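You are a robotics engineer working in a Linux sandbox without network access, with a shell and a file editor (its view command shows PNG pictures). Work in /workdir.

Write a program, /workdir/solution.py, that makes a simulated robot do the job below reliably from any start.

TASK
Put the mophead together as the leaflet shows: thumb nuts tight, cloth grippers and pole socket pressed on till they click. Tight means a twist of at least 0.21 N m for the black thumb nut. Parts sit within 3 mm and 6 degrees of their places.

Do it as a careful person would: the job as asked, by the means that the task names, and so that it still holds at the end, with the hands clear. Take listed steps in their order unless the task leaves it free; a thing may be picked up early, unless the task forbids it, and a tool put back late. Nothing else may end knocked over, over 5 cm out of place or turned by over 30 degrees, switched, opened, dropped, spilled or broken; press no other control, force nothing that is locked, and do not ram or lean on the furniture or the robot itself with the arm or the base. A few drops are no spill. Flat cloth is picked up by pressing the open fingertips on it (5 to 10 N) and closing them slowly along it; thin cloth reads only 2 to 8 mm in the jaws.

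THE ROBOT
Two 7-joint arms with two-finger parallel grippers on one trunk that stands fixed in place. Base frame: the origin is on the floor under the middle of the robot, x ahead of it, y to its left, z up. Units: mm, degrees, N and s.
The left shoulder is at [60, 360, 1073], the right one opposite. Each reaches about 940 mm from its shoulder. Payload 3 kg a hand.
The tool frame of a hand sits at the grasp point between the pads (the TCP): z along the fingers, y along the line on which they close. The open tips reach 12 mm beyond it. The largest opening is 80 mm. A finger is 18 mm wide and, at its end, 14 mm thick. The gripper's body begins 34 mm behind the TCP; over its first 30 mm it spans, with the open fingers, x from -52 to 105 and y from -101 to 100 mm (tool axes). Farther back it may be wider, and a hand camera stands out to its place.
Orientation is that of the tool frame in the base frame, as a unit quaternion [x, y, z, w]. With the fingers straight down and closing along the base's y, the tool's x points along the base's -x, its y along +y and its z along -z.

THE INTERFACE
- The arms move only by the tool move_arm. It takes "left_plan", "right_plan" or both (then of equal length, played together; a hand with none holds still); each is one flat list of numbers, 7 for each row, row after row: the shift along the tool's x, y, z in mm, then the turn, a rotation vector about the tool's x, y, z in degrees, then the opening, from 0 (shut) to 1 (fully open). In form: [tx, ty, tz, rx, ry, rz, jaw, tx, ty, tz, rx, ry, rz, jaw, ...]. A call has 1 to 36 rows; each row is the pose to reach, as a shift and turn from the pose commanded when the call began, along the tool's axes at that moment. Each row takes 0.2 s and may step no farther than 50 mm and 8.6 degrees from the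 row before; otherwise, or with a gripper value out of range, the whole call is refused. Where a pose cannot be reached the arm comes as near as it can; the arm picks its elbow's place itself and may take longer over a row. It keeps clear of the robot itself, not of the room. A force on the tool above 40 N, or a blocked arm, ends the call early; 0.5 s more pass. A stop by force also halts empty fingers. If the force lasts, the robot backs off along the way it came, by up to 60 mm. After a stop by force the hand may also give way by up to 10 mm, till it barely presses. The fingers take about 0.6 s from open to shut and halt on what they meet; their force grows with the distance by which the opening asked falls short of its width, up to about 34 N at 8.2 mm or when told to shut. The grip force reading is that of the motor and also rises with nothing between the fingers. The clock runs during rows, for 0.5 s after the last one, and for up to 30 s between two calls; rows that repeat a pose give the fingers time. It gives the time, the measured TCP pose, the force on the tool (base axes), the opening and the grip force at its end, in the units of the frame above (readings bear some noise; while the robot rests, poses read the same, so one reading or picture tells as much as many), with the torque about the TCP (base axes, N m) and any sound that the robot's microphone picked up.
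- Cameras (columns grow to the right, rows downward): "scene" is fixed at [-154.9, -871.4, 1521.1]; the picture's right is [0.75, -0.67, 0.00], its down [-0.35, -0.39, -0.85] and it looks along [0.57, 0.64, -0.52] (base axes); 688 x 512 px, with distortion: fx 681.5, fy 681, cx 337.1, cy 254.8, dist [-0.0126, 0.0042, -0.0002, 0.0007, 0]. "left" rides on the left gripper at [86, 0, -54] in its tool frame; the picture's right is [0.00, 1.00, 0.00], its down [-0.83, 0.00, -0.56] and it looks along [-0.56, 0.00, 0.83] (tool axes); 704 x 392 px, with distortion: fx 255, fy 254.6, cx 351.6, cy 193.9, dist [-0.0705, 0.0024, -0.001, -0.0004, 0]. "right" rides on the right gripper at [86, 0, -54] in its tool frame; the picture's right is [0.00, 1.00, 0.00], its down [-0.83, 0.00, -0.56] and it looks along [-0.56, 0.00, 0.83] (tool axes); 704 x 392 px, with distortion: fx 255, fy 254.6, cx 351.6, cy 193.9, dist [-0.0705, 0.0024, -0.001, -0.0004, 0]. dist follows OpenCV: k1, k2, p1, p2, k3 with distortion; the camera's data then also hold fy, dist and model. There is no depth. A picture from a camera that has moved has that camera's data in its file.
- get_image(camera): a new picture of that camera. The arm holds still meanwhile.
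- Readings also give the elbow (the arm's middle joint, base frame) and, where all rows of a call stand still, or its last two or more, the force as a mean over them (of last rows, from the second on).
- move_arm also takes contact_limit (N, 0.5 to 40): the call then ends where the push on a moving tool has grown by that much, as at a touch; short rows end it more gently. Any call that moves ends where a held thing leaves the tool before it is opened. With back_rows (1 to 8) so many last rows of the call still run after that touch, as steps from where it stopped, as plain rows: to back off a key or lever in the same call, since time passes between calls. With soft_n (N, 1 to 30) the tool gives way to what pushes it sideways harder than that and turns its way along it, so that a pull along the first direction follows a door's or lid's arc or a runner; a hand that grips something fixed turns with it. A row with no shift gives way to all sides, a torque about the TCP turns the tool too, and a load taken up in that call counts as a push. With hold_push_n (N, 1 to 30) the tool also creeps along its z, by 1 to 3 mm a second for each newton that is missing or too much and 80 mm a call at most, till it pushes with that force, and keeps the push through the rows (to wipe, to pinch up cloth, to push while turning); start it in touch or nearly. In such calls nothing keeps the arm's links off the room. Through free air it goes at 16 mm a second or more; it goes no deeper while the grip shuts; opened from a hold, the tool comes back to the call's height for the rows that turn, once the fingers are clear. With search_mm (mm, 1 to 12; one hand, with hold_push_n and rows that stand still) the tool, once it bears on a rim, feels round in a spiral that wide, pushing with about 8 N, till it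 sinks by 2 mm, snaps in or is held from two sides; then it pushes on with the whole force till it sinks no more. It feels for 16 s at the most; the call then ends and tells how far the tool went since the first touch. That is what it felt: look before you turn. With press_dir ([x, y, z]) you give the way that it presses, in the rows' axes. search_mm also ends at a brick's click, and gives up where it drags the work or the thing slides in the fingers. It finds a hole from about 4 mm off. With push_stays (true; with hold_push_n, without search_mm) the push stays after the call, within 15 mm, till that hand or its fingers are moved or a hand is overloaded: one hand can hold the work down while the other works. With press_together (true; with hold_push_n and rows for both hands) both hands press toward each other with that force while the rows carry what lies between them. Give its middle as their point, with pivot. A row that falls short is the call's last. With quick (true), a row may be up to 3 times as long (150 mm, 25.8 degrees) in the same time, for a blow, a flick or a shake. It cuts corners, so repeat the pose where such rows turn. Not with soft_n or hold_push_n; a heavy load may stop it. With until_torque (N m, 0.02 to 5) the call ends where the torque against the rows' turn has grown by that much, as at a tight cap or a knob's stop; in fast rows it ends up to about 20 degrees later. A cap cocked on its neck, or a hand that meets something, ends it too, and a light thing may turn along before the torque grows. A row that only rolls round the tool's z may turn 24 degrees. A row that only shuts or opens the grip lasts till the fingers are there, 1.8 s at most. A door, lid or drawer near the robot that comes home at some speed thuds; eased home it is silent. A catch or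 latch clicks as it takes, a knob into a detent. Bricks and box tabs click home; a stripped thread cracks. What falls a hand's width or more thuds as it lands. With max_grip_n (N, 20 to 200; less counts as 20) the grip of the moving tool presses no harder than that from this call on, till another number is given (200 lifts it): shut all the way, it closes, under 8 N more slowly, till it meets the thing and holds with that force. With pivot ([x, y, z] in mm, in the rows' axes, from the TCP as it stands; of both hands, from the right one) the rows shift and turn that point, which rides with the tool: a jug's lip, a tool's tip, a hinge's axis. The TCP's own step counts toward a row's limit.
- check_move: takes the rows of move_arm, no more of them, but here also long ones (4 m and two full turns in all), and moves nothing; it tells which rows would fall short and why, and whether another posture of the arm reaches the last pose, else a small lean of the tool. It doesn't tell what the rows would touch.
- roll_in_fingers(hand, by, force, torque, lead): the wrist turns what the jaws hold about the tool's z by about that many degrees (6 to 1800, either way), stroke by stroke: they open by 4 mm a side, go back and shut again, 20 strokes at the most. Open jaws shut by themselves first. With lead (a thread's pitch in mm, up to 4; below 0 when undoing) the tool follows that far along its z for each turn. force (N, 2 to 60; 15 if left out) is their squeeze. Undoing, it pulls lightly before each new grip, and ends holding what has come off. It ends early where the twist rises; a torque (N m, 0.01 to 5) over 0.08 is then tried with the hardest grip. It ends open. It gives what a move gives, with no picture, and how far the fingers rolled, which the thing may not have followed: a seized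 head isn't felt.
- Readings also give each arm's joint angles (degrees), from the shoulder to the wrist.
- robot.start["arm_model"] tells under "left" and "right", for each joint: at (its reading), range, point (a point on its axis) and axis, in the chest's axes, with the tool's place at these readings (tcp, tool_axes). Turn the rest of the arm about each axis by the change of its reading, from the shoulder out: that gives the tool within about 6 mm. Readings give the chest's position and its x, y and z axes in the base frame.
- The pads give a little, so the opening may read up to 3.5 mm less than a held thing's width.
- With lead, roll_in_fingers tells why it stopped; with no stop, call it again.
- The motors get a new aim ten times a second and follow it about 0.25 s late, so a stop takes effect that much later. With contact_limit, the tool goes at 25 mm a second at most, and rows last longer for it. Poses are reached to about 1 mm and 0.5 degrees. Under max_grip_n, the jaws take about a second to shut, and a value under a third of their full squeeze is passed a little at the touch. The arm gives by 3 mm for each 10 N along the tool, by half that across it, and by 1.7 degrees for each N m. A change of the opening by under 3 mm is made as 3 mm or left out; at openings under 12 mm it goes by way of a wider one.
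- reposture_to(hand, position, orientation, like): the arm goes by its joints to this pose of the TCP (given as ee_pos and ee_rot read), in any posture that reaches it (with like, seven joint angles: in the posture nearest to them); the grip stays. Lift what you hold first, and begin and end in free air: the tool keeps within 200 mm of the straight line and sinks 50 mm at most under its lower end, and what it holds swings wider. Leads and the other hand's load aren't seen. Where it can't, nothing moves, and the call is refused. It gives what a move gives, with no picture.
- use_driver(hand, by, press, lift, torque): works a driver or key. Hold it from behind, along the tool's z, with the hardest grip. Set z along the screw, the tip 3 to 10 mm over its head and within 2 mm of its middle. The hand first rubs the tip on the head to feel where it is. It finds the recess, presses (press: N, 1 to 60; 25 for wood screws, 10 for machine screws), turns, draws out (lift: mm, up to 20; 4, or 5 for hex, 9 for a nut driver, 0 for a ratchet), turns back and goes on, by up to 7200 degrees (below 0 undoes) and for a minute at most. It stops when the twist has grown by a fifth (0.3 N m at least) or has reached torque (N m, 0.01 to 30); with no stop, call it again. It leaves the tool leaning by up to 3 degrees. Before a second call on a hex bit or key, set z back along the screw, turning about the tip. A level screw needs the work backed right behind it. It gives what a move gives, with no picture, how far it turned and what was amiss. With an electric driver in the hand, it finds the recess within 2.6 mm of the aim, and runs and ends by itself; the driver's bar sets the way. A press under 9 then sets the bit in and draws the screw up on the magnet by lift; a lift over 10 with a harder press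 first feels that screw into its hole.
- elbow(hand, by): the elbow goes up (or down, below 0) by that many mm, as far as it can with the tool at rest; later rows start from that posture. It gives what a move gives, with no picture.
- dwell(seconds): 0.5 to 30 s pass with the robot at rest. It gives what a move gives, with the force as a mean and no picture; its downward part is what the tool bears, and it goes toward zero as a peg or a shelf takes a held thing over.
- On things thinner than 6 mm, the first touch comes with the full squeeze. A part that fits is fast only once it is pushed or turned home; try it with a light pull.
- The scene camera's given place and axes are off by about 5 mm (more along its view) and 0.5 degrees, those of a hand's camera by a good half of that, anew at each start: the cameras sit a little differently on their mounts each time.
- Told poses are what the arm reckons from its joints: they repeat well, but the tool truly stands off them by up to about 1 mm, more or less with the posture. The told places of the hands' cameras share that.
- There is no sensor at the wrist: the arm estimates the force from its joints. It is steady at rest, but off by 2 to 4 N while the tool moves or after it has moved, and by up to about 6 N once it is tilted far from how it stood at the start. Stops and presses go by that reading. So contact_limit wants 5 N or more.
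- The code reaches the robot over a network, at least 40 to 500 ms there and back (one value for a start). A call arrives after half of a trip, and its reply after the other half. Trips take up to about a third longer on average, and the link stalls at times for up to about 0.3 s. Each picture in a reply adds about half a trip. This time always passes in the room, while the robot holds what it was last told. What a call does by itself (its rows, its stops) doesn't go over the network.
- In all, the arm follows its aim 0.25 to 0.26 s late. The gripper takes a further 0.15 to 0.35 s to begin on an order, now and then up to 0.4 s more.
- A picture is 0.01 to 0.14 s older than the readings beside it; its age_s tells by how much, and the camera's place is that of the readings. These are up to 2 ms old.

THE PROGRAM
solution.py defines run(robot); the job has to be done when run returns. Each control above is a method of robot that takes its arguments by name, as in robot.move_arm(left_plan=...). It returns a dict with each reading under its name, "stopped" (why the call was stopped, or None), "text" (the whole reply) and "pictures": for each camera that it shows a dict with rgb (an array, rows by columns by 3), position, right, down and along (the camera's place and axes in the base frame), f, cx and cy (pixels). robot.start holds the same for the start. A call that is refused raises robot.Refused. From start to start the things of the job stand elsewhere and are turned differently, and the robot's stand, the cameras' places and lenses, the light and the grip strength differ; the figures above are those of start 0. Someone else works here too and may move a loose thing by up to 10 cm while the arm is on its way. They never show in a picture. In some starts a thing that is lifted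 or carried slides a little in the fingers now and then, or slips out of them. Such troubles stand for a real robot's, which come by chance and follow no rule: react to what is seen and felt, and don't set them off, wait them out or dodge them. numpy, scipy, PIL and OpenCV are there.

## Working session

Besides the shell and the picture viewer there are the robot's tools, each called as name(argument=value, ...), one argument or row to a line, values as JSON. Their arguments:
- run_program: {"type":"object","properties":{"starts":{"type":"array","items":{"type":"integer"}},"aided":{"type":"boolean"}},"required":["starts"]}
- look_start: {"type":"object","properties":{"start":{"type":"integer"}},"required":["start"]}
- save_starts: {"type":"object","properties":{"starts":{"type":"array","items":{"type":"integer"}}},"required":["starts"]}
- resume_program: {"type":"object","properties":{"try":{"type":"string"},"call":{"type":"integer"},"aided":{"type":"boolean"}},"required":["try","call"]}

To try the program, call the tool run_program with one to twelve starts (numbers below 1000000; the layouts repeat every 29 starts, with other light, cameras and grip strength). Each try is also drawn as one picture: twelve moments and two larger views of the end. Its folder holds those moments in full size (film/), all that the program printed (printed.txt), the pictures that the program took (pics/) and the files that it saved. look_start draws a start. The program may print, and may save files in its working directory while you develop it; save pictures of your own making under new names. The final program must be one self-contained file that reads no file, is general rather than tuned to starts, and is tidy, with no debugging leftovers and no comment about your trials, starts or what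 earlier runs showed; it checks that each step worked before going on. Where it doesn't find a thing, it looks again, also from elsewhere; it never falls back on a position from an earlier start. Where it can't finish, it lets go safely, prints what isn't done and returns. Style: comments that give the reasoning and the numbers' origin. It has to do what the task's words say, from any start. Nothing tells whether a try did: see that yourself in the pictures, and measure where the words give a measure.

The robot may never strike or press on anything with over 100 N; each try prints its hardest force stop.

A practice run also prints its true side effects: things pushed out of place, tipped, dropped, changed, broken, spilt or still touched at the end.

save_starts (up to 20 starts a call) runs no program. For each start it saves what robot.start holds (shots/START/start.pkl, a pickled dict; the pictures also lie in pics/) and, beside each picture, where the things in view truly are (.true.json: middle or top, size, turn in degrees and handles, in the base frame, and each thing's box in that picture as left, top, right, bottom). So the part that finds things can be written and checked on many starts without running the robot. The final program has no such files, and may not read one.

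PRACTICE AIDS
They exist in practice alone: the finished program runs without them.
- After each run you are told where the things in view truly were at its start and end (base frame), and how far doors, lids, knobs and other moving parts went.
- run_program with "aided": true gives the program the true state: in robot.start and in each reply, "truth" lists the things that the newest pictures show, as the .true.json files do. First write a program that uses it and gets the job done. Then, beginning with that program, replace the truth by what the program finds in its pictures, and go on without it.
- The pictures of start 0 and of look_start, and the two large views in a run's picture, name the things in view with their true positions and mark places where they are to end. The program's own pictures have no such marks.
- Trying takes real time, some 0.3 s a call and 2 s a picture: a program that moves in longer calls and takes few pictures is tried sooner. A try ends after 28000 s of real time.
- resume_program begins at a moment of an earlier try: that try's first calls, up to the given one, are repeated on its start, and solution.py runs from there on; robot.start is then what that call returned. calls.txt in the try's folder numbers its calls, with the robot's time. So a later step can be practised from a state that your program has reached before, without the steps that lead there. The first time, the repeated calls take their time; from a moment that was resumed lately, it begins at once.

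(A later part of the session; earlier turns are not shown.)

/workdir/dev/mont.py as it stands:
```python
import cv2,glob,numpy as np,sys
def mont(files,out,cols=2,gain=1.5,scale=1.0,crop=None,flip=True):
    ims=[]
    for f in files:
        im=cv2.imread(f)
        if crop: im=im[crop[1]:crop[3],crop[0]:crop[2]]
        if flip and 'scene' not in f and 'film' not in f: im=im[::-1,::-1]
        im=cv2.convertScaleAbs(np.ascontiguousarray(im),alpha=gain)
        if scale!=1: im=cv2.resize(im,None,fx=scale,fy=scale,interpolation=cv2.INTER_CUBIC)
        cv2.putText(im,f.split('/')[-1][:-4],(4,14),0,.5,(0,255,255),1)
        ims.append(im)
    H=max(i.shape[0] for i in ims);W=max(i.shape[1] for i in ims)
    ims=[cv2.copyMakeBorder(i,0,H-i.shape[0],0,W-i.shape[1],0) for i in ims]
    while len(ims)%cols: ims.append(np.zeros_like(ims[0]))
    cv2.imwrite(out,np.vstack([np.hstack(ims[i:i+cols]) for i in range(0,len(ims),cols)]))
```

View /workdir/pics/a.png

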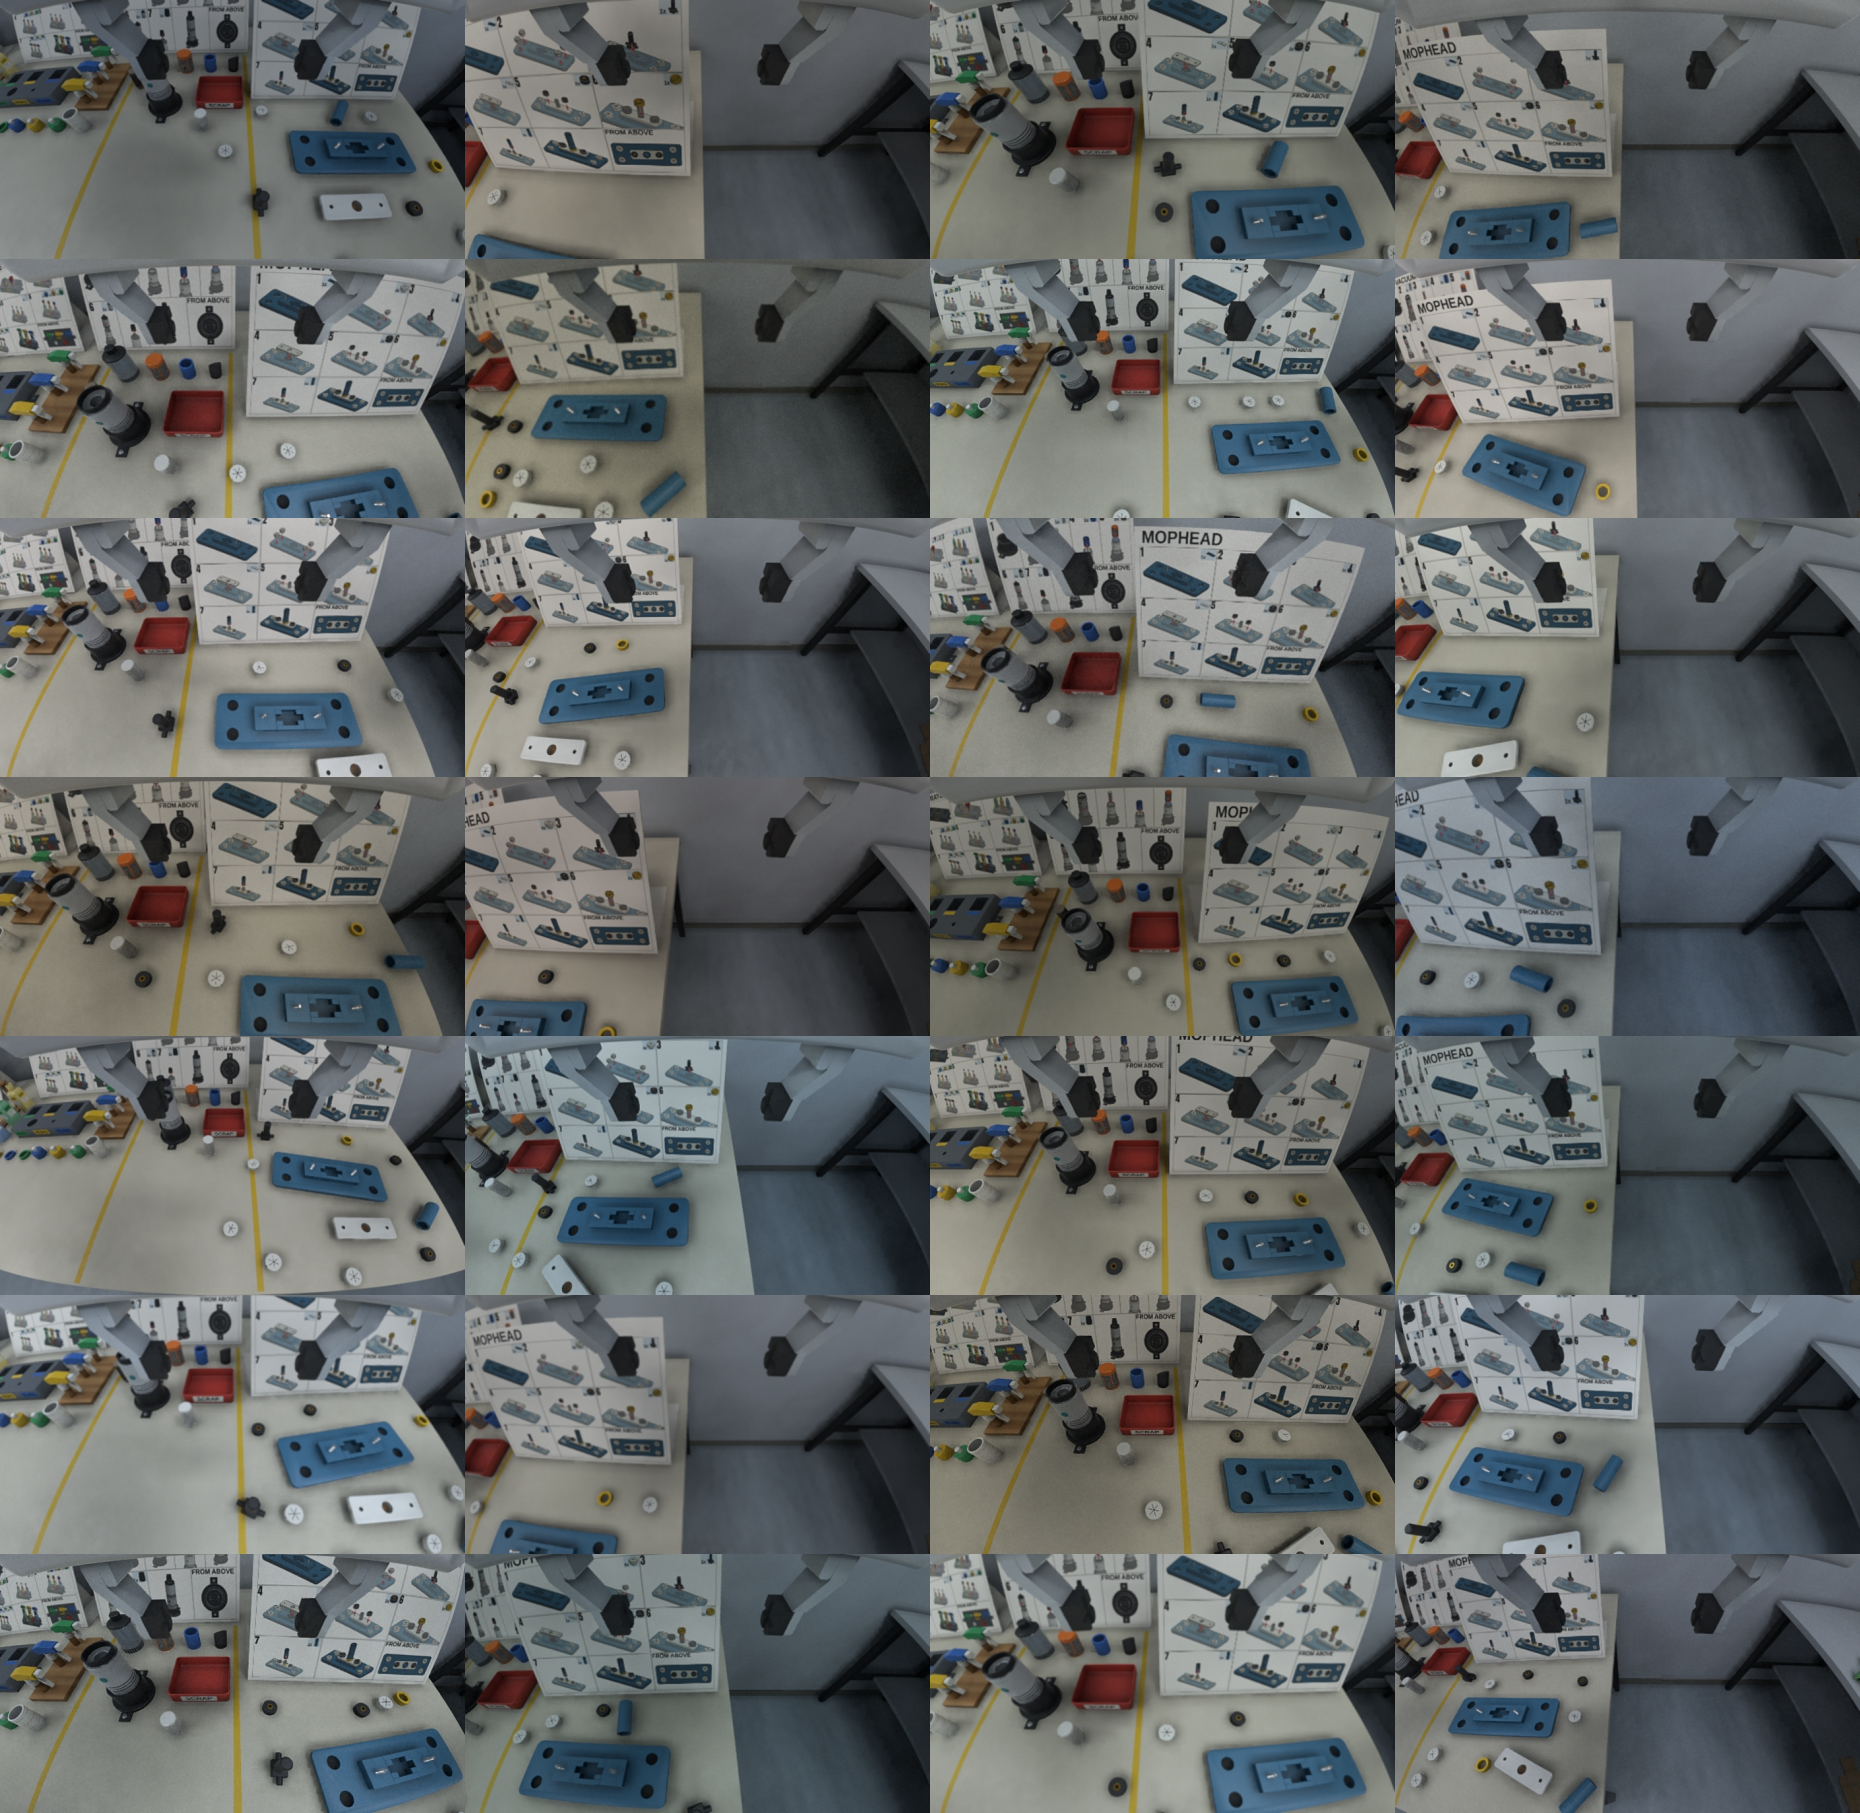

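```bash
cd /workdir; cat > dev/cam.py <<'EOF'
import json,cv2,numpy as np
from scipy.spatial.transform import Rotation as Rot
class Cam:
    def __init__(s,f,corr=None):
        j=json.load(open(f[:-4]+'.json')); s.j=j
        s.im=cv2.imread(f); s.p=np.array(j['position']); s.R=np.array([j['right'],j['down'],j['along']])
        u,_,vt=np.linalg.svd(s.R); s.R=u@vt
        s.K=np.array([[j['f'],0,j['cx']],[0,j['fy'],j['cy']],[0,0,1]]); s.d=np.array(j['dist'],float)
        s.corr=np.zeros(6) if corr is None else corr
    def pose(s,corr=None):
        c=s.corr if corr is None else corr
        return s.p+s.R.T@c[:3], Rot.from_rotvec(c[3:],degrees=True).as_matrix()@s.R
    def proj(s,P,corr=None):
        p,R=s.pose(corr)
        q=(np.asarray(P,float)-p)@R.T
        x=q[...,0]/q[...,2];y=q[...,1]/q[...,2];r=x*x+y*y;k1,k2,p1,p2,k3=s.d
        g=1+k1*r+k2*r*r
        return np.stack([s.K[0,0]*(x*g+2*p1*x*y+p2*(r+2*x*x))+s.K[0,2],s.K[1,1]*(y*g+p1*(r+2*y*y)+2*p2*x*y)+s.K[1,2]],-1)
    def plane(s,uv,z,corr=None):
        p,R=s.pose(corr)
        n=cv2.undistortPointsIter(np.array(uv,float).reshape(-1,1,2),s.K,s.d,None,None,(3,50,1e-9)).reshape(-1,2)
        d=np.c_[n,np.ones(len(n))]@R
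        return p+d*((z-p[2])/d[:,2])[:,None]
    def rect(s,c,yaw,w,h,res,z):
        a=np.radians(yaw);u=np.array([np.cos(a),np.sin(a),0]);v=np.array([np.sin(a),-np.cos(a),0])
        X,Y=np.meshgrid((np.arange(int(w*res))-w*res/2)/res,(np.arange(int(h*res))-h*res/2)/res)
        P=np.array([c[0],c[1],z])+X[...,None]*u+Y[...,None]*v
        m=s.proj(P).astype(np.float32)
        return cv2.remap(s.im,m[...,0],m[...,1],cv2.INTER_CUBIC)
EOF
cat > dev/m1.py <<'EOF'
import sys;sys.path.insert(0,'dev')
from cam import *
from scipy.optimize import least_squares
from scipy.ndimage import map_coordinates
cams=[Cam(f'runs/004_start0/pics/{n:03d}_right.png') for n in (2,4,7,9,14,16,20,22,26,29)]
def holes(x):
    a=np.radians(x[2]);u=np.array([np.cos(a),np.sin(a)]);v=np.array([-u[1],u[0]])
    return [np.r_[x[:2]+i*x[3]*u+j*x[4]*v,x[5]] for i in(1,-1) for j in(1,-1)]
th=np.linspace(0,2*np.pi,40,endpoint=False);cs=np.c_[np.cos(th),np.sin(th),0*th]
x=np.r_[603,-53,-92,105,26,754,10.5,np.zeros(6)]
for it,rng in enumerate([14,6,3,2,2]):
    obs=[]
    for ci,c in enumerate(cams):
        g=cv2.GaussianBlur(c.im[...,0].astype(np.float32),(0,0),.7)
        for hi,H in enumerate(holes(x)):
            uv=c.proj(H+cs*x[6],x[7:]);n=c.proj(H+cs*(x[6]+.1),x[7:])-uv;n/=np.linalg.norm(n,axis=1)[:,None]
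            if uv.min()<5 or uv[:,0].max()>698 or uv[:,1].max()>275 or np.linalg.norm(H-c.p)>260 or (H-c.p)@c.R[2]<60: continue
            t=np.arange(-rng,rng+.01,.1);S=uv[:,None]+n[:,None]*t[None,:,None]
            pr=map_coordinates(g,[S[...,1],S[...,0]],order=3);d=np.gradient(pr,axis=1)
            k=d.argmax(1);obs.append((ci,hi,uv+n*t[k][:,None],n))
    def res(x):
        H=holes(x)
        return np.concatenate([((cams[ci].proj(H[hi]+cs*x[6],x[7:])-q)*n).sum(1) for ci,hi,q,n in obs]+[x[7:10]/3*.3,x[10:]/.3*.3])
    r=least_squares(res,x,loss='soft_l1',f_scale=.3);x=r.x
    print(len(obs),np.round(x,2),np.median(abs(r.fun)))
np.save('dev/corr0r.npy',x)
for c in cams:c.corr=x[7:]
out=[cams[1].rect(x[:2],x[2],300,110,6,754),cams[1].rect(x[:2],x[2],300,110,6,768),cams[2].rect(x[:2],x[2],300,110,6,768)]
for o in out:
    o[:]=cv2.convertScaleAbs(o,alpha=2)
    for i in range(-150,150,10): cv2.line(o,(900+i*6,325),(900+i*6,335),(0,255,255))
    for i in range(-50,50,10): cv2.line(o,(895,330+i*6),(905,330+i*6),(0,255,255))
cv2.imwrite('pics/a.png',np.vstack(out))
EOF
python3 dev/m1.py
```

```text
16 [ 6.0312e+02 -5.3120e+01 -9.2140e+01  1.0297e+02  2.5950e+01  7.5384e+02
  1.0510e+01 -1.1900e+00 -9.4000e-01 -4.3300e+00  1.0000e-01  5.4000e-01
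 -6.0000e-02] 0.6333187000076411
18 [ 6.0294e+02 -5.3080e+01 -9.2240e+01  1.0303e+02  2.5980e+01  7.5349e+02
  1.0840e+01 -2.3900e+00 -9.1000e-01 -4.2200e+00 -2.0000e-02  2.3000e-01
 -1.4000e-01] 0.14987560727768579
18 [ 6.0293e+02 -5.3130e+01 -9.2230e+01  1.0301e+02  2.5990e+01  7.5355e+02
  1.0840e+01 -2.3400e+00 -8.6000e-01 -4.2300e+00 -4.0000e-02  2.6000e-01
 -1.3000e-01] 0.1281531660486423
18 [ 6.0294e+02 -5.3130e+01 -9.2240e+01  1.0301e+02  2.5990e+01  7.5353e+02
  1.0840e+01 -2.3500e+00 -8.9000e-01 -4.2300e+00 -3.0000e-02  2.6000e-01
 -1.3000e-01] 0.11063666809820366
18 [ 6.0294e+02 -5.3130e+01 -9.2240e+01  1.0301e+02  2.5990e+01  7.5354e+02
  1.0840e+01 -2.3500e+00 -8.9000e-01 -4.2300e+00 -3.0000e-02  2.6000e-01
 -1.3000e-01] 0.10413404701362391
```

View /workdir/pics/a.png

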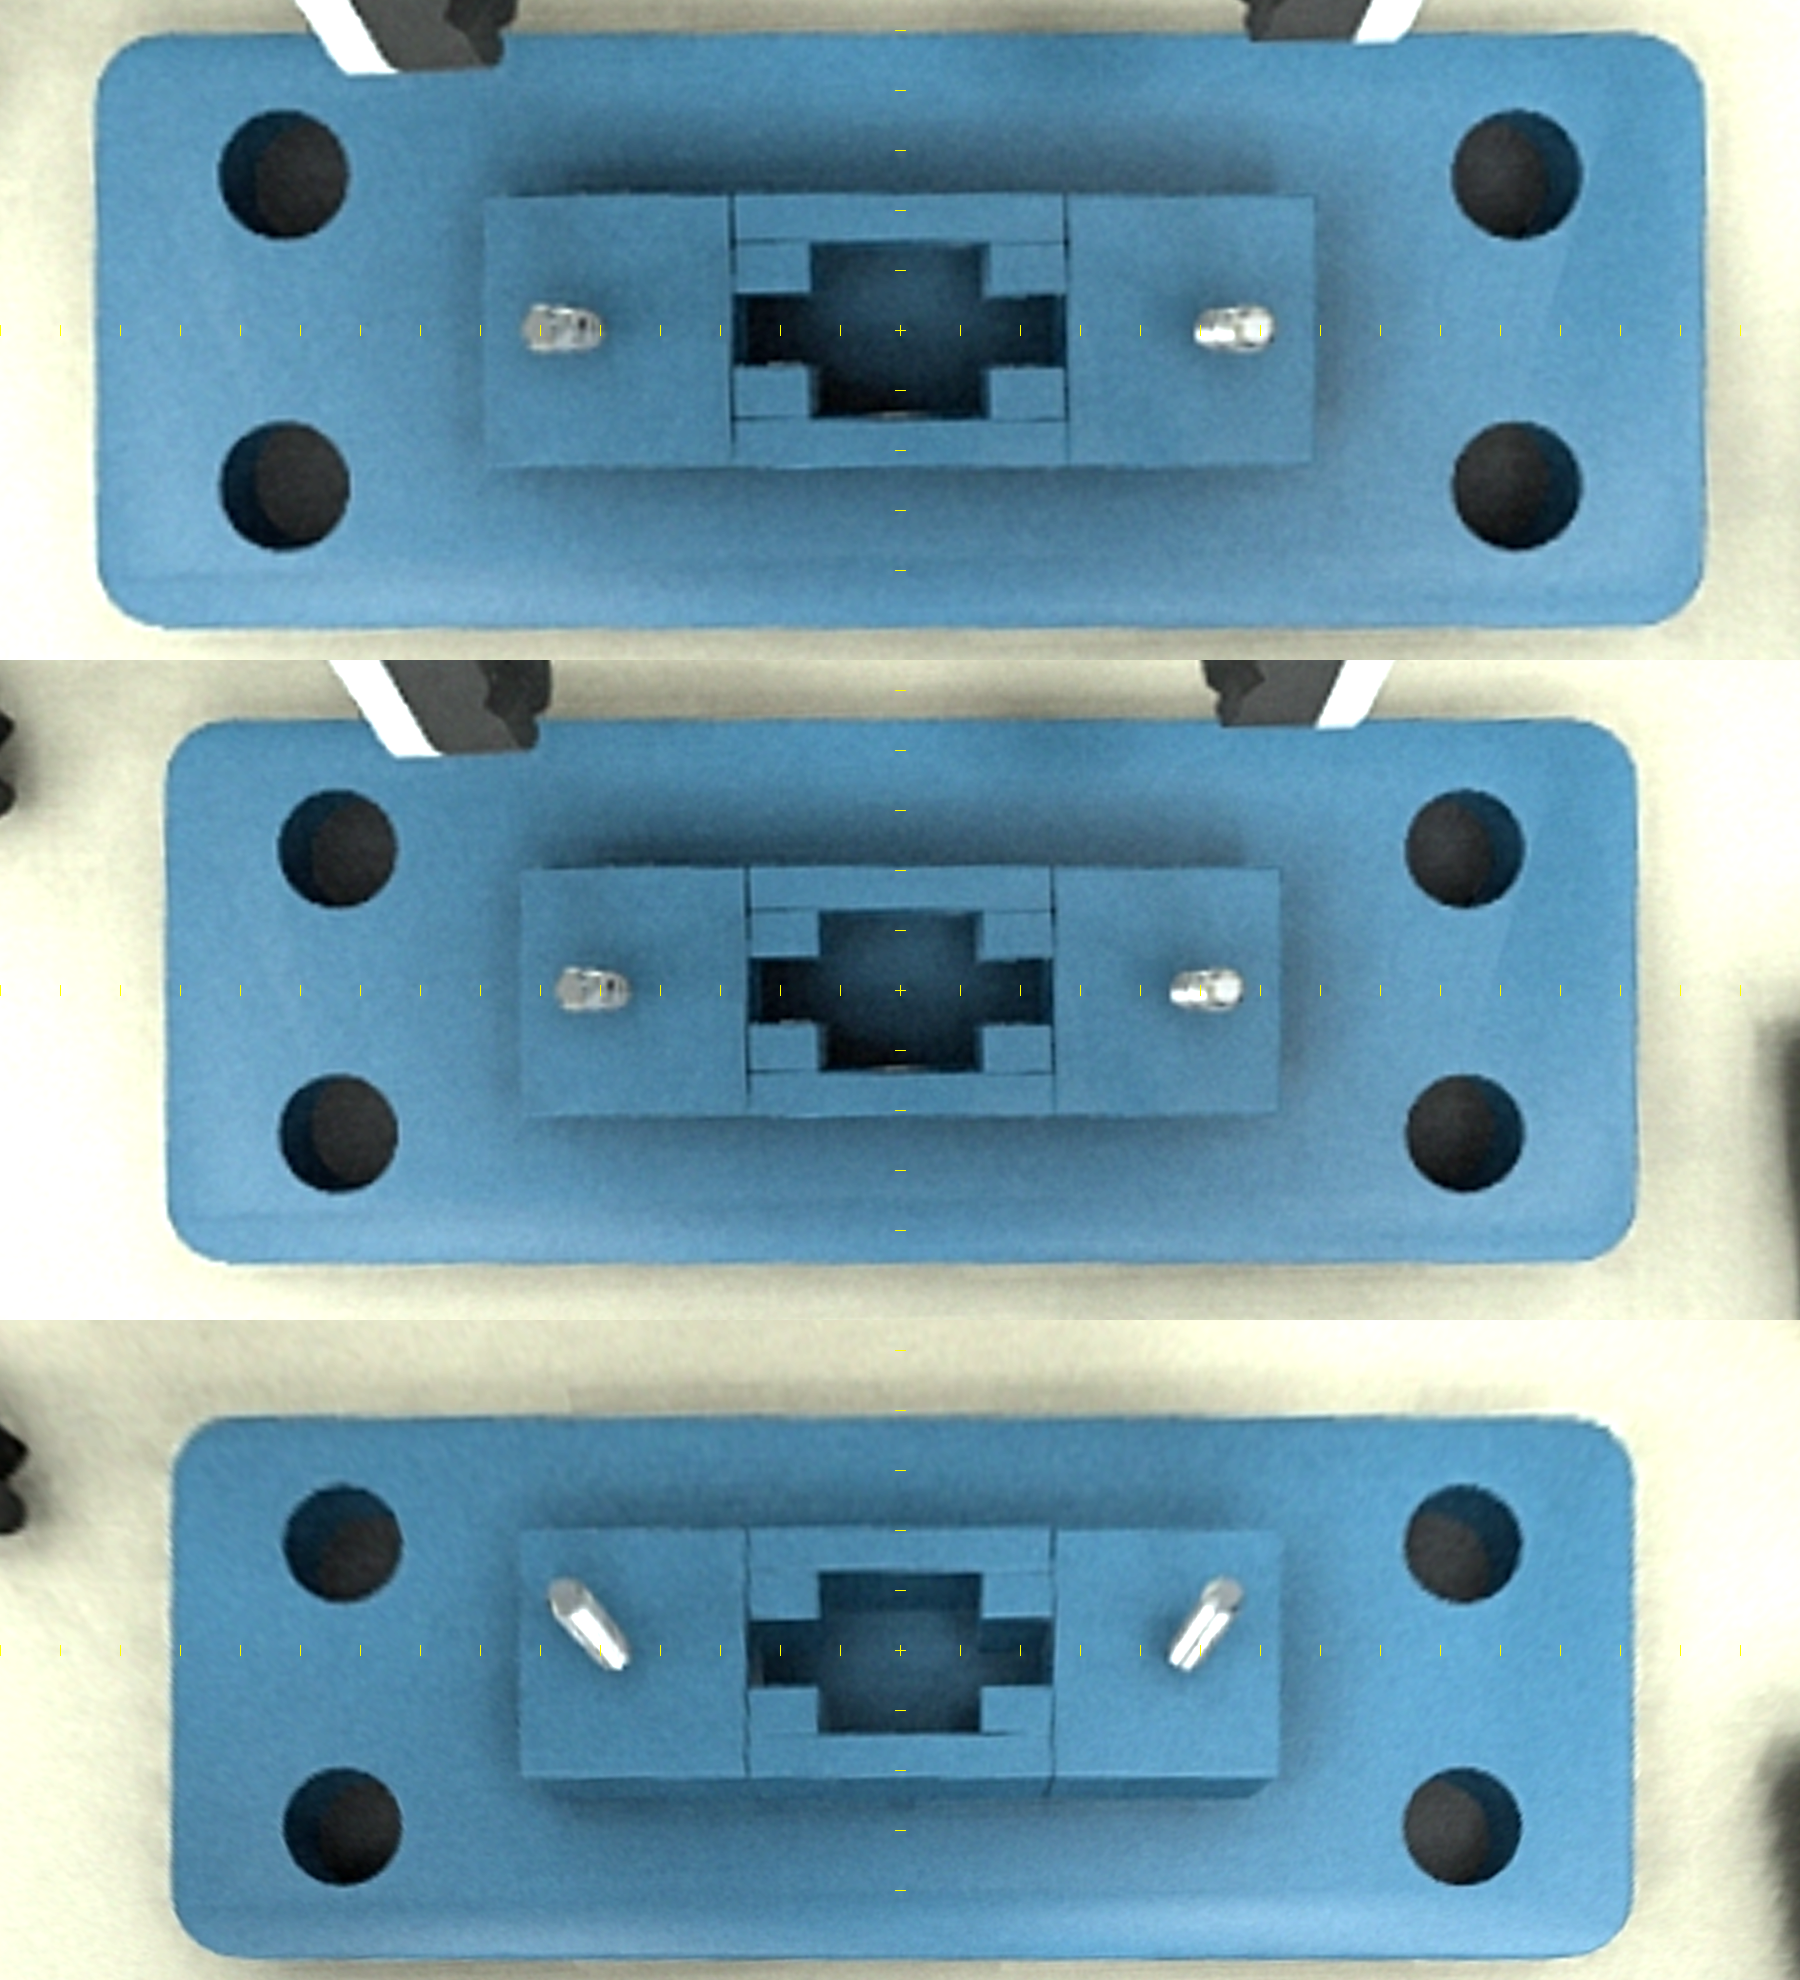

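```bash
cd /workdir; cat > dev/lib0.py <<'EOF'
import numpy as np, cv2, pickle
from scipy.spatial.transform import Rotation as Rot
np.set_printoptions(precision=2,suppress=True,linewidth=200)
def down(yaw=0.0, pitch=0.0):
    R0=np.diag([-1.,1,-1])
    return Rot.from_euler('z',yaw,degrees=True).as_matrix()@Rot.from_euler('y',-pitch,degrees=True).as_matrix()@R0
STD=('time','left','right','chest')
class Bot:
    def __init__(s,robot):
        s.r=robot; s.last=robot.start; s.jaw={h:(1 if robot.start[h+'_grip_force']<8 and robot.start[h+'_width']>75 else 0) for h in('left','right')}
        s.cmd={h:s.pose(h) for h in('left','right')}
    def pose(s,h):
        return np.array(s.last[h+'_ee_pos'],float),Rot.from_quat(s.last[h+'_ee_rot']).as_matrix()
    def show(s,h,tag=''):
        r=s.last;p,R=s.pose(h);pc,Rc=s.cmd[h]
        ex=[l for l in r['text'].split('\n') if not l.startswith(STD)]
        print(tag,'t',r['time'],p,'err',p-pc,Rot.from_matrix(R@Rc.T).as_rotvec(degrees=True),'F',r[h+'_ft_force'],'M',r[h+'_moment'],'w',r[h+'_width'],r[h+'_grip_force'],ex)
    def go(s,h,p=None,R=None,jaw=None,step=45,astep=8,hold=0,tag='',**kw):
        p0,R0=s.cmd[h]
        p=p0 if p is None else np.array(p,float); R=R0 if R is None else R
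        if jaw is not None: s.jaw[h]=jaw
        d=R0.T@(p-p0); rv=Rot.from_matrix(R0.T@R).as_rotvec(degrees=True)
        n=int(max(1,np.ceil(np.linalg.norm(d)/step),np.ceil(np.linalg.norm(rv)/astep)))
        rows=[]
        for i in list(range(1,n+1))+[n]*hold: rows+=list(d*i/n)+list(rv*i/n)+[s.jaw[h]]
        s.last=s.r.move_arm(**{h+'_plan':[float(x) for x in rows]},**kw)
        s.cmd[h]=(p,R)
        s.show(h,tag)
        if s.last['stopped'] or 'hold_push_n' in kw or 'soft_n' in kw: s.cmd[h]=s.pose(h)
        return s.last
    def fine(s,h,p,R=None,n=2):
        R=s.cmd[h][1] if R is None else R
        for i in range(n):
            q,Q=s.pose(h)
            if np.linalg.norm(q-p)<.2: break
            s.go(h,s.cmd[h][0]+p-q,R@Q.T@s.cmd[h][1],hold=1,tag='  fine')
    def pic(s,cam):
        return s.r.get_image(camera=cam)
    def tr(s,cam,*names):
        for t in s.pic(cam)['truth']:
            if t['name'] in names: print('   ',t)
EOF
cat dev/lib0.py > solution.py; cat >> solution.py <<'EOF'
def run(robot):
    b=Bot(robot)
    print(robot.check_move(left_plan=[0,0,100,0,0,0,1, -500,-600,100,0,0,0,1]))
    h='left'
    b.go(h,[480,190,800],down())
    for k in range(3): b.go(h,hold=1)
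    for k in range(4): b.go(h,b.cmd[h][0]+[.3,0,0],hold=1)
    for k in range(4): b.go(h,b.cmd[h][0]+[0,-.3,0],hold=1)
    b.go(h,[480,180,765],down())
    b.go(h,[480,180,740],step=3,contact_limit=6,tag='touch open')
    b.go(h,[480,180,765],jaw=0,hold=4)
    b.pic(h)
    b.go(h,[480,180,740],step=3,contact_limit=6,tag='touch shut')
    b.go(h,[480,180,820],jaw=.6)
    G=np.array([459,93,0.])
    b.go(h,G+[0,0,810]); b.pic(h)
    b.go(h,G+[0,0,761],step=20); b.fine(h,G+[0,0,761]); b.pic(h)
    b.go(h,jaw=0,tag='grip'); b.pic(h)
    b.go(h,G+[0,0,820]); b.tr(h,'cloth gripper')
    a=np.radians(-92.24);u=np.array([np.cos(a),np.sin(a),0]);v=np.array([-u[1],u[0],0])
    H=np.array([602.94,-53.13,0])-103*u-26*v
    b.go(h,H+[0,0,820]); b.pic(h)
    b.go(h,H+[0,0,780]); b.fine(h,H+[0,0,780]);b.tr(h,'cloth gripper')
    b.go(h,b.cmd[h][0]+[0,0,-16],step=2,contact_limit=6,tag='touch');b.tr(h,'cloth gripper')
    b.go(h,hold=8,hold_push_n=15,tag='push15');b.tr(h,'cloth gripper')
    b.go(h,hold=8,hold_push_n=28,tag='push28');b.tr(h,'cloth gripper')
    b.go(h,jaw=.55,tag='open')
    b.go(h,H+[0,0,820]); b.tr(h,'cloth gripper','mop frame')
EOF
```

```text
(no output)
```

run_program(
  starts=[0],
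  aided=true,
)

```text
start 0: the program ran to its end; ended at 46 s after 44 calls; force stops 0; side effects: none; picture: runs/005_start0/film.png
truly, at the start (base frame, mm): mop frame middle [603.0, -53.0, 764.0], turned -92.0 degrees; swivel post middle [662.0, 137.0, 768.0], turned -131.0 degrees; keeper plate middle [465.0, -43.0, 756.0], turned -93.0 degrees; yellow marker ring middle [687.0, -255.0, 746.0], turned -149.0 degrees; pole socket middle [553.0, -245.0, 754.0], turned -173.0 degrees; black thumb nut middle [408.0, -55.0, 746.0], turned -4.0 degrees; black thumb nut middle [399.0, -200.0, 746.0], turned 49.0 degrees; cloth gripper middle [567.0, 191.0, 748.0], turned -66.0 degrees; cloth gripper middle [459.0, 93.0, 748.0], turned -115.0 degrees; cloth gripper middle [506.0, 253.0, 748.0], turned -97.0 degrees; cloth gripper middle [404.0, 112.0, 748.0], turned -9.0 degrees; new filter middle [650.0, 290.0, 770.0], turned -90.0 degrees; wooden rest middle [465.0, -43.0, 746.0], turned -93.0 degrees; vacuum motor unit middle [730.0, 400.0, 808.0], turned -90.0 degrees; scrap tray middle [760.0, 255.0, 755.0], turned -90.0 degrees; mophead leaflet middle [837.0, -63.0, 873.0], turned -88.0 degrees
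truly, at the end (base frame, mm): mop frame middle [604.0, -54.0, 764.0], turned -92.0 degrees; swivel post middle [662.0, 137.0, 768.0], turned -131.0 degrees; keeper plate middle [465.0, -43.0, 756.0], turned -93.0 degrees; yellow marker ring middle [687.0, -255.0, 746.0], turned -149.0 degrees; pole socket middle [553.0, -245.0, 754.0], turned -173.0 degrees; black thumb nut middle [408.0, -55.0, 746.0], turned -4.0 degrees; black thumb nut middle [399.0, -200.0, 746.0], turned 49.0 degrees; cloth gripper middle [567.0, 191.0, 748.0], turned -66.0 degrees; cloth gripper middle [582.0, 50.0, 756.0], turned -114.0 degrees; cloth gripper middle [506.0, 253.0, 748.0], turned -97.0 degrees; cloth gripper middle [404.0, 112.0, 748.0], turned -9.0 degrees; wooden rest middle [465.0, -43.0, 746.0], turned -93.0 degrees; new filter middle [650.0, 290.0, 770.0], turned -90.0 degrees; mophead leaflet middle [837.0, -63.0, 873.0], turned -88.0 degrees; scrap tray middle [760.0, 255.0, 755.0], turned -90.0 degrees; vacuum motor unit middle [730.0, 400.0, 808.0], turned -90.0 degrees
 [30.0, 30.0, 16.0], 'yaw': -9.0, 'tilt': 0, 'foot_top_z': [740.0, 756.0]}
push15 t 39.2 [581.6  50.8 770.1] err [ 0.7 -0.7 -0.4] [-0.11 -0.23 -0.  ] F [-4.3, 2.0, 14.8] M [0.13, 0.0, 0.02] w 28.2 33.9 []
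    {'name': 'cloth gripper', 'centre': [567.0, 191.0, 748.0], 'size': [30.0, 30.0, 16.0], 'yaw': -66.0, 'tilt': 0, 'foot_top_z': [740.0, 756.0]}
    {'name': 'cloth gripper', 'centre': [582.0, 50.0, 757.0], 'size': [30.0, 30.0, 16.0], 'yaw': -114.0, 'tilt': 0, 'foot_top_z': [749.0, 765.0]}
    {'name': 'cloth gripper', 'centre': [506.0, 253.0, 748.0], 'size': [30.0, 30.0, 16.0], 'yaw': -97.0, 'tilt': 0, 'foot_top_z': [740.0, 756.0]}
    {'name': 'cloth gripper', 'centre': [404.0, 112.0, 748.0], 'size': [30.0, 30.0, 16.0], 'yaw': -9.0, 'tilt': 0, 'foot_top_z': [740.0, 756.0]}
push28 t 41.9 [581.5  51.1 769. ] err [-0.1  0.3 -1.1] [ 0.   -0.11  0.  ] F [-9.6, 4.4, 28.3] M [0.32, 0.14, 0.02] w 28.2 34.4 ['heard: snap']
    {'name': 'cloth gripper', 'centre': [567.0, 191.0, 748.0], 'size': [30.0, 30.0, 16.0], 'yaw': -66.0, 'tilt': 0, 'foot_top_z': [740.0, 756.0]}
    {'name': 'cloth gripper', 'centre': [582.0, 50.0, 756.0], 'size': [30.0, 30.0, 16.0], 'yaw': -114.0, 'tilt': 0, 'foot_top_z': [748.0, 764.0]}
    {'name': 'cloth gripper', 'centre': [506.0, 253.0, 748.0], 'size': [30.0, 30.0, 16.0], 'yaw': -97.0, 'tilt': 0, 'foot_top_z': [740.0, 756.0]}
    {'name': 'cloth gripper', 'centre': [404.0, 112.0, 748.0], 'size': [30.0, 30.0, 16.0], 'yaw': -9.0, 'tilt': 0, 'foot_top_z': [740.0, 756.0]}
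open t 44.3 [581.6  51.3 768.9] err [ 0.1  0.2 -0.1] [ 0.   -0.11  0.11] F [-0.2, -0.4, -0.1] M [0.1, 0.0, 0.03] w 44.4 0.1 []
 t 45.4 [580.8  51.1 806.7] err [ -0.19   0.29 -13.3 ] [-0.   0.8  0. ] F [-0.4, -1.3, -1.0] M [-0.01, -0.17, -0.07] w 44.4 0.0 []
    {'name': 'mop frame', 'centre': [604.0, -54.0, 764.0], 'size': [270.0, 100.0, 48.0], 'yaw': -92.0, 'tilt': 0, 'foot_top_z': [740.0, 788.0]}
    {'name': 'cloth gripper', 'centre': [567.0, 191.0, 748.0], 'size': [30.0, 30.0, 16.0], 'yaw': -66.0, 'tilt': 0, 'foot_top_z': [740.0, 756.0]}
    {'name': 'cloth gripper', 'centre': [582.0, 50.0, 756.0], 'size': [30.0, 30.0, 16.0], 'yaw': -114.0, 'tilt': 0, 'foot_top_z': [748.0, 764.0]}
    {'name': 'cloth gripper', 'centre': [506.0, 253.0, 748.0], 'size': [30.0, 30.0, 16.0], 'yaw': -97.0, 'tilt': 0, 'foot_top_z': [740.0, 756.0]}
    {'name': 'cloth gripper', 'centre': [404.0, 112.0, 748.0], 'size': [30.0, 30.0, 16.0], 'yaw': -9.0, 'tilt': 0, 'foot_top_z': [740.0, 756.0]}
```

```bash
cd /workdir; grep -v "^    {" runs/005_start0/printed.txt | cut -c1-420; grep "582\|581\|580\|459" runs/005_start0/printed.txt | grep name; python3 -c "
import sys;sys.path.insert(0,'dev')
from mont import *
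f=[x for x in sorted(glob.glob('runs/005_start0/pics/*.png')) if '000_' not in x]
print(len(f))
mont(f[:9],'pics/a.png',cols=3,crop=(100,90,600,392))
"
```

```text
{'stopped': None, 'text': 'left hand would fall short: row 2 (row 2: the arm is stretched; short by 412.0 mm and 0.0 degrees; no clear posture reaches the last pose from here)', 'left hand would fall short': 'row 2 (row 2: the arm is stretched; short by 412.0 mm and 0.0 degrees; no clear posture reaches the last pose from here)', 'truth': [{'name': 'mop frame', 'centre': [603.0, -53.0, 764.0], 'size': [270.0, 100.0, 
 t 2.0 [479.8 189.9 800. ] err [-0.2 -0.1  0. ] [0.11 0.11 0.  ] F [-1.6, -0.1, 0.1] M [-0.16, -0.16, -0.07] w 80.1 0.1 []
 t 3.0 [480.1 190.1 799.9] err [ 0.1  0.1 -0.1] [0.   0.   0.11] F [-0.9, -0.4, -0.3] M [-0.12, -0.14, -0.02] w 80.1 0.0 []
 t 4.1 [480.1 190.1 799.9] err [ 0.1  0.1 -0.1] [0.   0.   0.11] F [-0.9, -0.3, -0.3] M [-0.16, -0.14, -0.03] w 80.1 0.2 []
 t 5.1 [480.1 190.1 799.9] err [ 0.1  0.1 -0.1] [0.   0.   0.11] F [-0.9, -0.4, -0.4] M [-0.13, -0.11, -0.03] w 80.1 0.0 []
 t 6.2 [480.1 190.1 799.9] err [-0.2  0.1 -0.1] [0.   0.   0.11] F [-0.9, -0.3, -0.3] M [-0.13, -0.13, -0.03] w 80.1 0.1 []
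 t 7.2 [480.1 190.1 799.9] err [-0.5  0.1 -0.1] [0.   0.   0.11] F [-0.8, -0.4, -0.3] M [-0.13, -0.09, -0.04] w 80.1 0.1 []
 t 8.3 [480.7 189.4 799.7] err [-0.2 -0.6 -0.3] [0.   0.11 0.11] F [-1.1, 0.3, -0.6] M [-0.14, -0.02, -0.07] w 80.1 0.0 []
 t 9.4 [480.7 189.4 799.7] err [-0.5 -0.6 -0.3] [0.   0.   0.11] F [-1.0, 0.3, -0.7] M [-0.13, 0.0, -0.06] w 80.1 0.0 []
 t 10.4 [480.7 189.4 799.7] err [-0.5 -0.3 -0.3] [0.   0.   0.11] F [-1.0, 0.2, -0.7] M [-0.12, -0.01, -0.09] w 80.1 0.0 []
 t 11.5 [480.7 189.4 799.7] err [-0.5  0.  -0.3] [0.   0.   0.11] F [-1.1, 0.3, -0.6] M [-0.13, 0.01, -0.07] w 80.1 0.1 []
 t 12.6 [481.5 188.9 799.9] err [ 0.3 -0.2 -0.1] [0.   0.   0.11] F [-0.8, 0.2, -1.1] M [-0.32, 0.06, 0.0] w 80.1 0.0 []
 t 13.6 [481.5 188.9 799.9] err [ 0.3  0.1 -0.1] [0.   0.   0.11] F [-0.8, 0.3, -1.0] M [-0.34, 0.06, 0.01] w 80.1 0.1 []
 t 14.5 [480.1 180.1 765.5] err [0.1 0.1 0.5] [0.11 0.11 0.11] F [-0.2, 1.8, 0.6] M [-0.22, 0.04, -0.1] w 80.1 0.1 []
touch open t 16.5 [480.1 179.7 752.1] err [ 0.1 -0.3 12.1] [0.   0.11 0.11] F [-0.1, -0.1, -0.4] M [0.08, -0.04, 0.05] w 80.1 0.1 ["stopped in row 7 (left hand): the force on the tool changed by as much as was asked; the commanded pose now lies on the row's line, as far along as the tool got"]
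 t 18.2 [479.7 180.6 764.9] err [-0.3  0.6 -0.1] [ 0.   -0.11  0.  ] F [0.4, 1.2, -0.4] M [-0.28, 0.08, -0.08] w 0.0 26.6 []
touch shut t 20.4 [479.7 180.1 752.1] err [-0.3  0.1 12.1] [ 0.   -0.11  0.  ] F [0.2, -1.2, 1.3] M [0.07, -0.02, 0.07] w 0.0 27.4 ["stopped in row 7 (left hand): the force on the tool changed by as much as was asked; the commanded pose now lies on the row's line, as far along as the tool got"]
 t 21.5 [479.4 180.3 819.2] err [-0.6  0.3 -0.8] [ 0.   -0.23 -0.11] F [1.6, -0.7, 0.5] M [0.11, 0.18, 0.02] w 47.9 0.0 []
 t 22.7 [458.4  93.  809.6] err [-0.6  0.  -0.4] [ 0.23 -0.23 -0.  ] F [-1.9, 1.0, 1.3] M [-0.14, -0.12, -0.2] w 47.9 0.1 []
 t 24.2 [459.   92.9 760.8] err [ 0.  -0.1 -0.2] [ 0.   -0.11 -0.11] F [0.2, 1.9, 0.1] M [-0.15, 0.12, -0.08] w 47.9 0.1 []
  fine t 25.3 [458.7  93.1 761.1] err [-0.3  0.  -0.1] [ 0.11 -0.11 -0.23] F [-0.5, 1.7, 0.1] M [-0.27, -0.03, -0.13] w 47.9 0.0 []
  fine t 26.4 [458.7  93.1 761. ] err [-0.6  0.1 -0.1] [ 0.23 -0.11 -0.34] F [-0.5, 1.7, 0.0] M [-0.29, -0.01, -0.15] w 47.9 0.0 []
grip t 28.3 [458.7  93.1 761. ] err [-0.6  0.1 -0.1] [ 0.23 -0.11 -0.34] F [-0.5, 1.6, 0.1] M [-0.27, 0.0, -0.12] w 25.8 33.9 []
 t 29.6 [458.7  93.  820.1] err [-0.3  0.   0.1] [ 0.23 -0.11 -0.23] F [1.5, -0.5, -1.0] M [-0.03, 0.0, -0.19] w 25.8 34.9 []
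 t 31.1 [580.6  49.6 820.4] err [-0.39 -1.21  0.4 ] [ 0.23 -0.11 -0.34] F [-1.0, 1.1, -0.4] M [-0.17, 0.03, -0.04] w 25.8 33.6 []
 t 32.2 [580.9  51.2 780.2] err [-0.09  0.39  0.2 ] [ 0.12 -0.23 -0.34] F [0.7, -0.2, -0.5] M [0.12, 0.07, -0.12] w 25.8 33.8 []
  fine t 33.3 [580.8  49.7 779.7] err [-0.27 -0.72 -0.1 ] [-0.12 -0.   -0.23] F [-0.8, 1.4, 0.0] M [-0.26, -0.04, -0.16] w 25.8 33.8 []
  fine t 34.3 [581.2  51.1 779.6] err [-0.06 -0.42 -0.5 ] [ 0.12 -0.11 -0.11] F [-0.5, 1.3, -0.7] M [-0.25, -0.04, -0.13] w 25.8 34.1 []
touch t 36.5 [580.9  51.5 770.5] err [-0.36 -0.02  6.4 ] [ 0.12 -0.11 -0.11] F [-0.6, 0.9, 1.0] M [-0.02, 0.02, 0.07] w 28.2 34.2 ["stopped in row 7 (left hand): the force on the tool changed by as much as was asked; the commanded pose now lies on the row's line, as far along as the tool got"]
push15 t 39.2 [581.6  50.8 770.1] err [ 0.7 -0.7 -0.4] [-0.11 -0.23 -0.  ] F [-4.3, 2.0, 14.8] M [0.13, 0.0, 0.02] w 28.2 33.9 []
push28 t 41.9 [581.5  51.1 769. ] err [-0.1  0.3 -1.1] [ 0.   -0.11  0.  ] F [-9.6, 4.4, 28.3] M [0.32, 0.14, 0.02] w 28.2 34.4 ['heard: snap']
open t 44.3 [581.6  51.3 768.9] err [ 0.1  0.2 -0.1] [ 0.   -0.11  0.11] F [-0.2, -0.4, -0.1] M [0.1, 0.0, 0.03] w 44.4 0.1 []
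 t 45.4 [580.8  51.1 806.7] err [ -0.19   0.29 -13.3 ] [-0.   0.8  0. ] F [-0.4, -1.3, -1.0] M [-0.01, -0.17, -0.07] w 44.4 0.0 []
{'stopped': None, 'text': 'left hand would fall short: row 2 (row 2: the arm is stretched; short by 412.0 mm and 0.0 degrees; no clear posture reaches the last pose from here)', 'left hand would fall short': 'row 2 (row 2: the arm is stretched; short by 412.0 mm and 0.0 degrees; no clear posture reaches the last pose from here)', 'truth': [{'name': 'mop frame', 'centre': [603.0, -53.0, 764.0], 'size': [270.0, 100.0, 48.0], 'yaw': -92.0, 'tilt': 0, 'foot_top_z': [740.0, 788.0]}, {'name': 'swivel post', 'centre': [662.0, 137.0, 768.0], 'size': [49.0, 26.0, 56.0], 'yaw': -131.0, 'tilt': 0, 'foot_top_z': [740.0, 796.0]}, {'name': 'keeper plate', 'centre': [465.0, -43.0, 756.0], 'size': [128.0, 42.0, 8.0], 'yaw': -93.0, 'tilt': 0, 'foot_top_z': [752.0, 760.0]}, {'name': 'yellow marker ring', 'centre': [687.0, -255.0, 746.0], 'size': [30.0, 30.0, 12.0], 'yaw': -149.0, 'tilt': 0, 'foot_top_z': [740.0, 752.0]}, {'name': 'pole socket', 'centre': [553.0, -245.0, 754.0], 'size': [28.0, 28.0, 70.0], 'yaw': -173.0, 'tilt': 90, 'foot_top_z': [740.0, 768.0]}, {'name': 'black thumb nut', 'centre': [408.0, -55.0, 746.0], 'size': [28.0, 28.0, 12.0], 'yaw': -4.0, 'tilt': 0, 'foot_top_z': [740.0, 752.0]}, {'name': 'black thumb nut', 'centre': [399.0, -200.0, 746.0], 'size': [28.0, 28.0, 12.0], 'yaw': 49.0, 'tilt': 0, 'foot_top_z': [740.0, 752.0]}, {'name': 'cloth gripper', 'centre': [567.0, 191.0, 748.0], 'size': [30.0, 30.0, 16.0], 'yaw': -66.0, 'tilt': 0, 'foot_top_z': [740.0, 756.0]}, {'name': 'cloth gripper', 'centre': [459.0, 93.0, 748.0], 'size': [30.0, 30.0, 16.0], 'yaw': -115.0, 'tilt': 0, 'foot_top_z': [740.0, 756.0]}, {'name': 'cloth gripper', 'centre':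 [506.0, 253.0, 748.0], 'size': [30.0, 30.0, 16.0], 'yaw': -97.0, 'tilt': 0, 'foot_top_z': [740.0, 756.0]}, {'name': 'cloth gripper', 'centre': [404.0, 112.0, 748.0], 'size': [30.0, 30.0, 16.0], 'yaw': -9.0, 'tilt': 0, 'foot_top_z': [740.0, 756.0]}, {'name': 'new filter', 'centre': [650.0, 290.0, 770.0], 'size': [26.0, 26.0, 60.0], 'yaw': -90.0, 'tilt': 0, 'foot_top_z': [740.0, 800.0]}, {'name': 'wooden rest', 'centre': [465.0, -43.0, 746.0], 'size': [100.0, 24.0, 12.0], 'yaw': -93.0, 'tilt': 0, 'foot_top_z': [740.0, 752.0]}, {'name': 'vacuum motor unit', 'centre': [730.0, 400.0, 808.0], 'size': [56.0, 56.0, 121.0], 'yaw': -90.0, 'tilt': 0, 'foot_top_z': [748.0, 869.0]}, {'name': 'scrap tray', 'centre': [760.0, 255.0, 755.0], 'size': [120.0, 100.0, 30.0], 'yaw': -90.0, 'tilt': 0, 'foot_top_z': [740.0, 770.0]}, {'name': 'mophead leaflet', 'centre': [837.0, -63.0, 873.0], 'size': [420.0, 193.0, 265.0], 'yaw': -88.0, 'tilt': 0, 'foot_top_z': [740.0, 1005.0]}], 'pictures': {}}
    {'name': 'cloth gripper', 'centre': [459.0, 93.0, 807.0], 'size': [30.0, 30.0, 16.0], 'yaw': -115.0, 'tilt': 0, 'foot_top_z': [799.0, 815.0]}
    {'name': 'cloth gripper', 'centre': [581.0, 51.0, 767.0], 'size': [30.0, 30.0, 16.0], 'yaw': -114.0, 'tilt': 0, 'foot_top_z': [759.0, 775.0]}
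    {'name': 'cloth gripper', 'centre': [581.0, 51.0, 757.0], 'size': [30.0, 30.0, 16.0], 'yaw': -114.0, 'tilt': 0, 'foot_top_z': [749.0, 765.0]}
    {'name': 'cloth gripper', 'centre': [582.0, 50.0, 757.0], 'size': [30.0, 30.0, 16.0], 'yaw': -114.0, 'tilt': 0, 'foot_top_z': [749.0, 765.0]}
    {'name': 'cloth gripper', 'centre': [582.0, 50.0, 756.0], 'size': [30.0, 30.0, 16.0], 'yaw': -114.0, 'tilt': 0, 'foot_top_z': [748.0, 764.0]}
    {'name': 'cloth gripper', 'centre': [582.0, 50.0, 756.0], 'size': [30.0, 30.0, 16.0], 'yaw': -114.0, 'tilt': 0, 'foot_top_z': [748.0, 764.0]}
11
```

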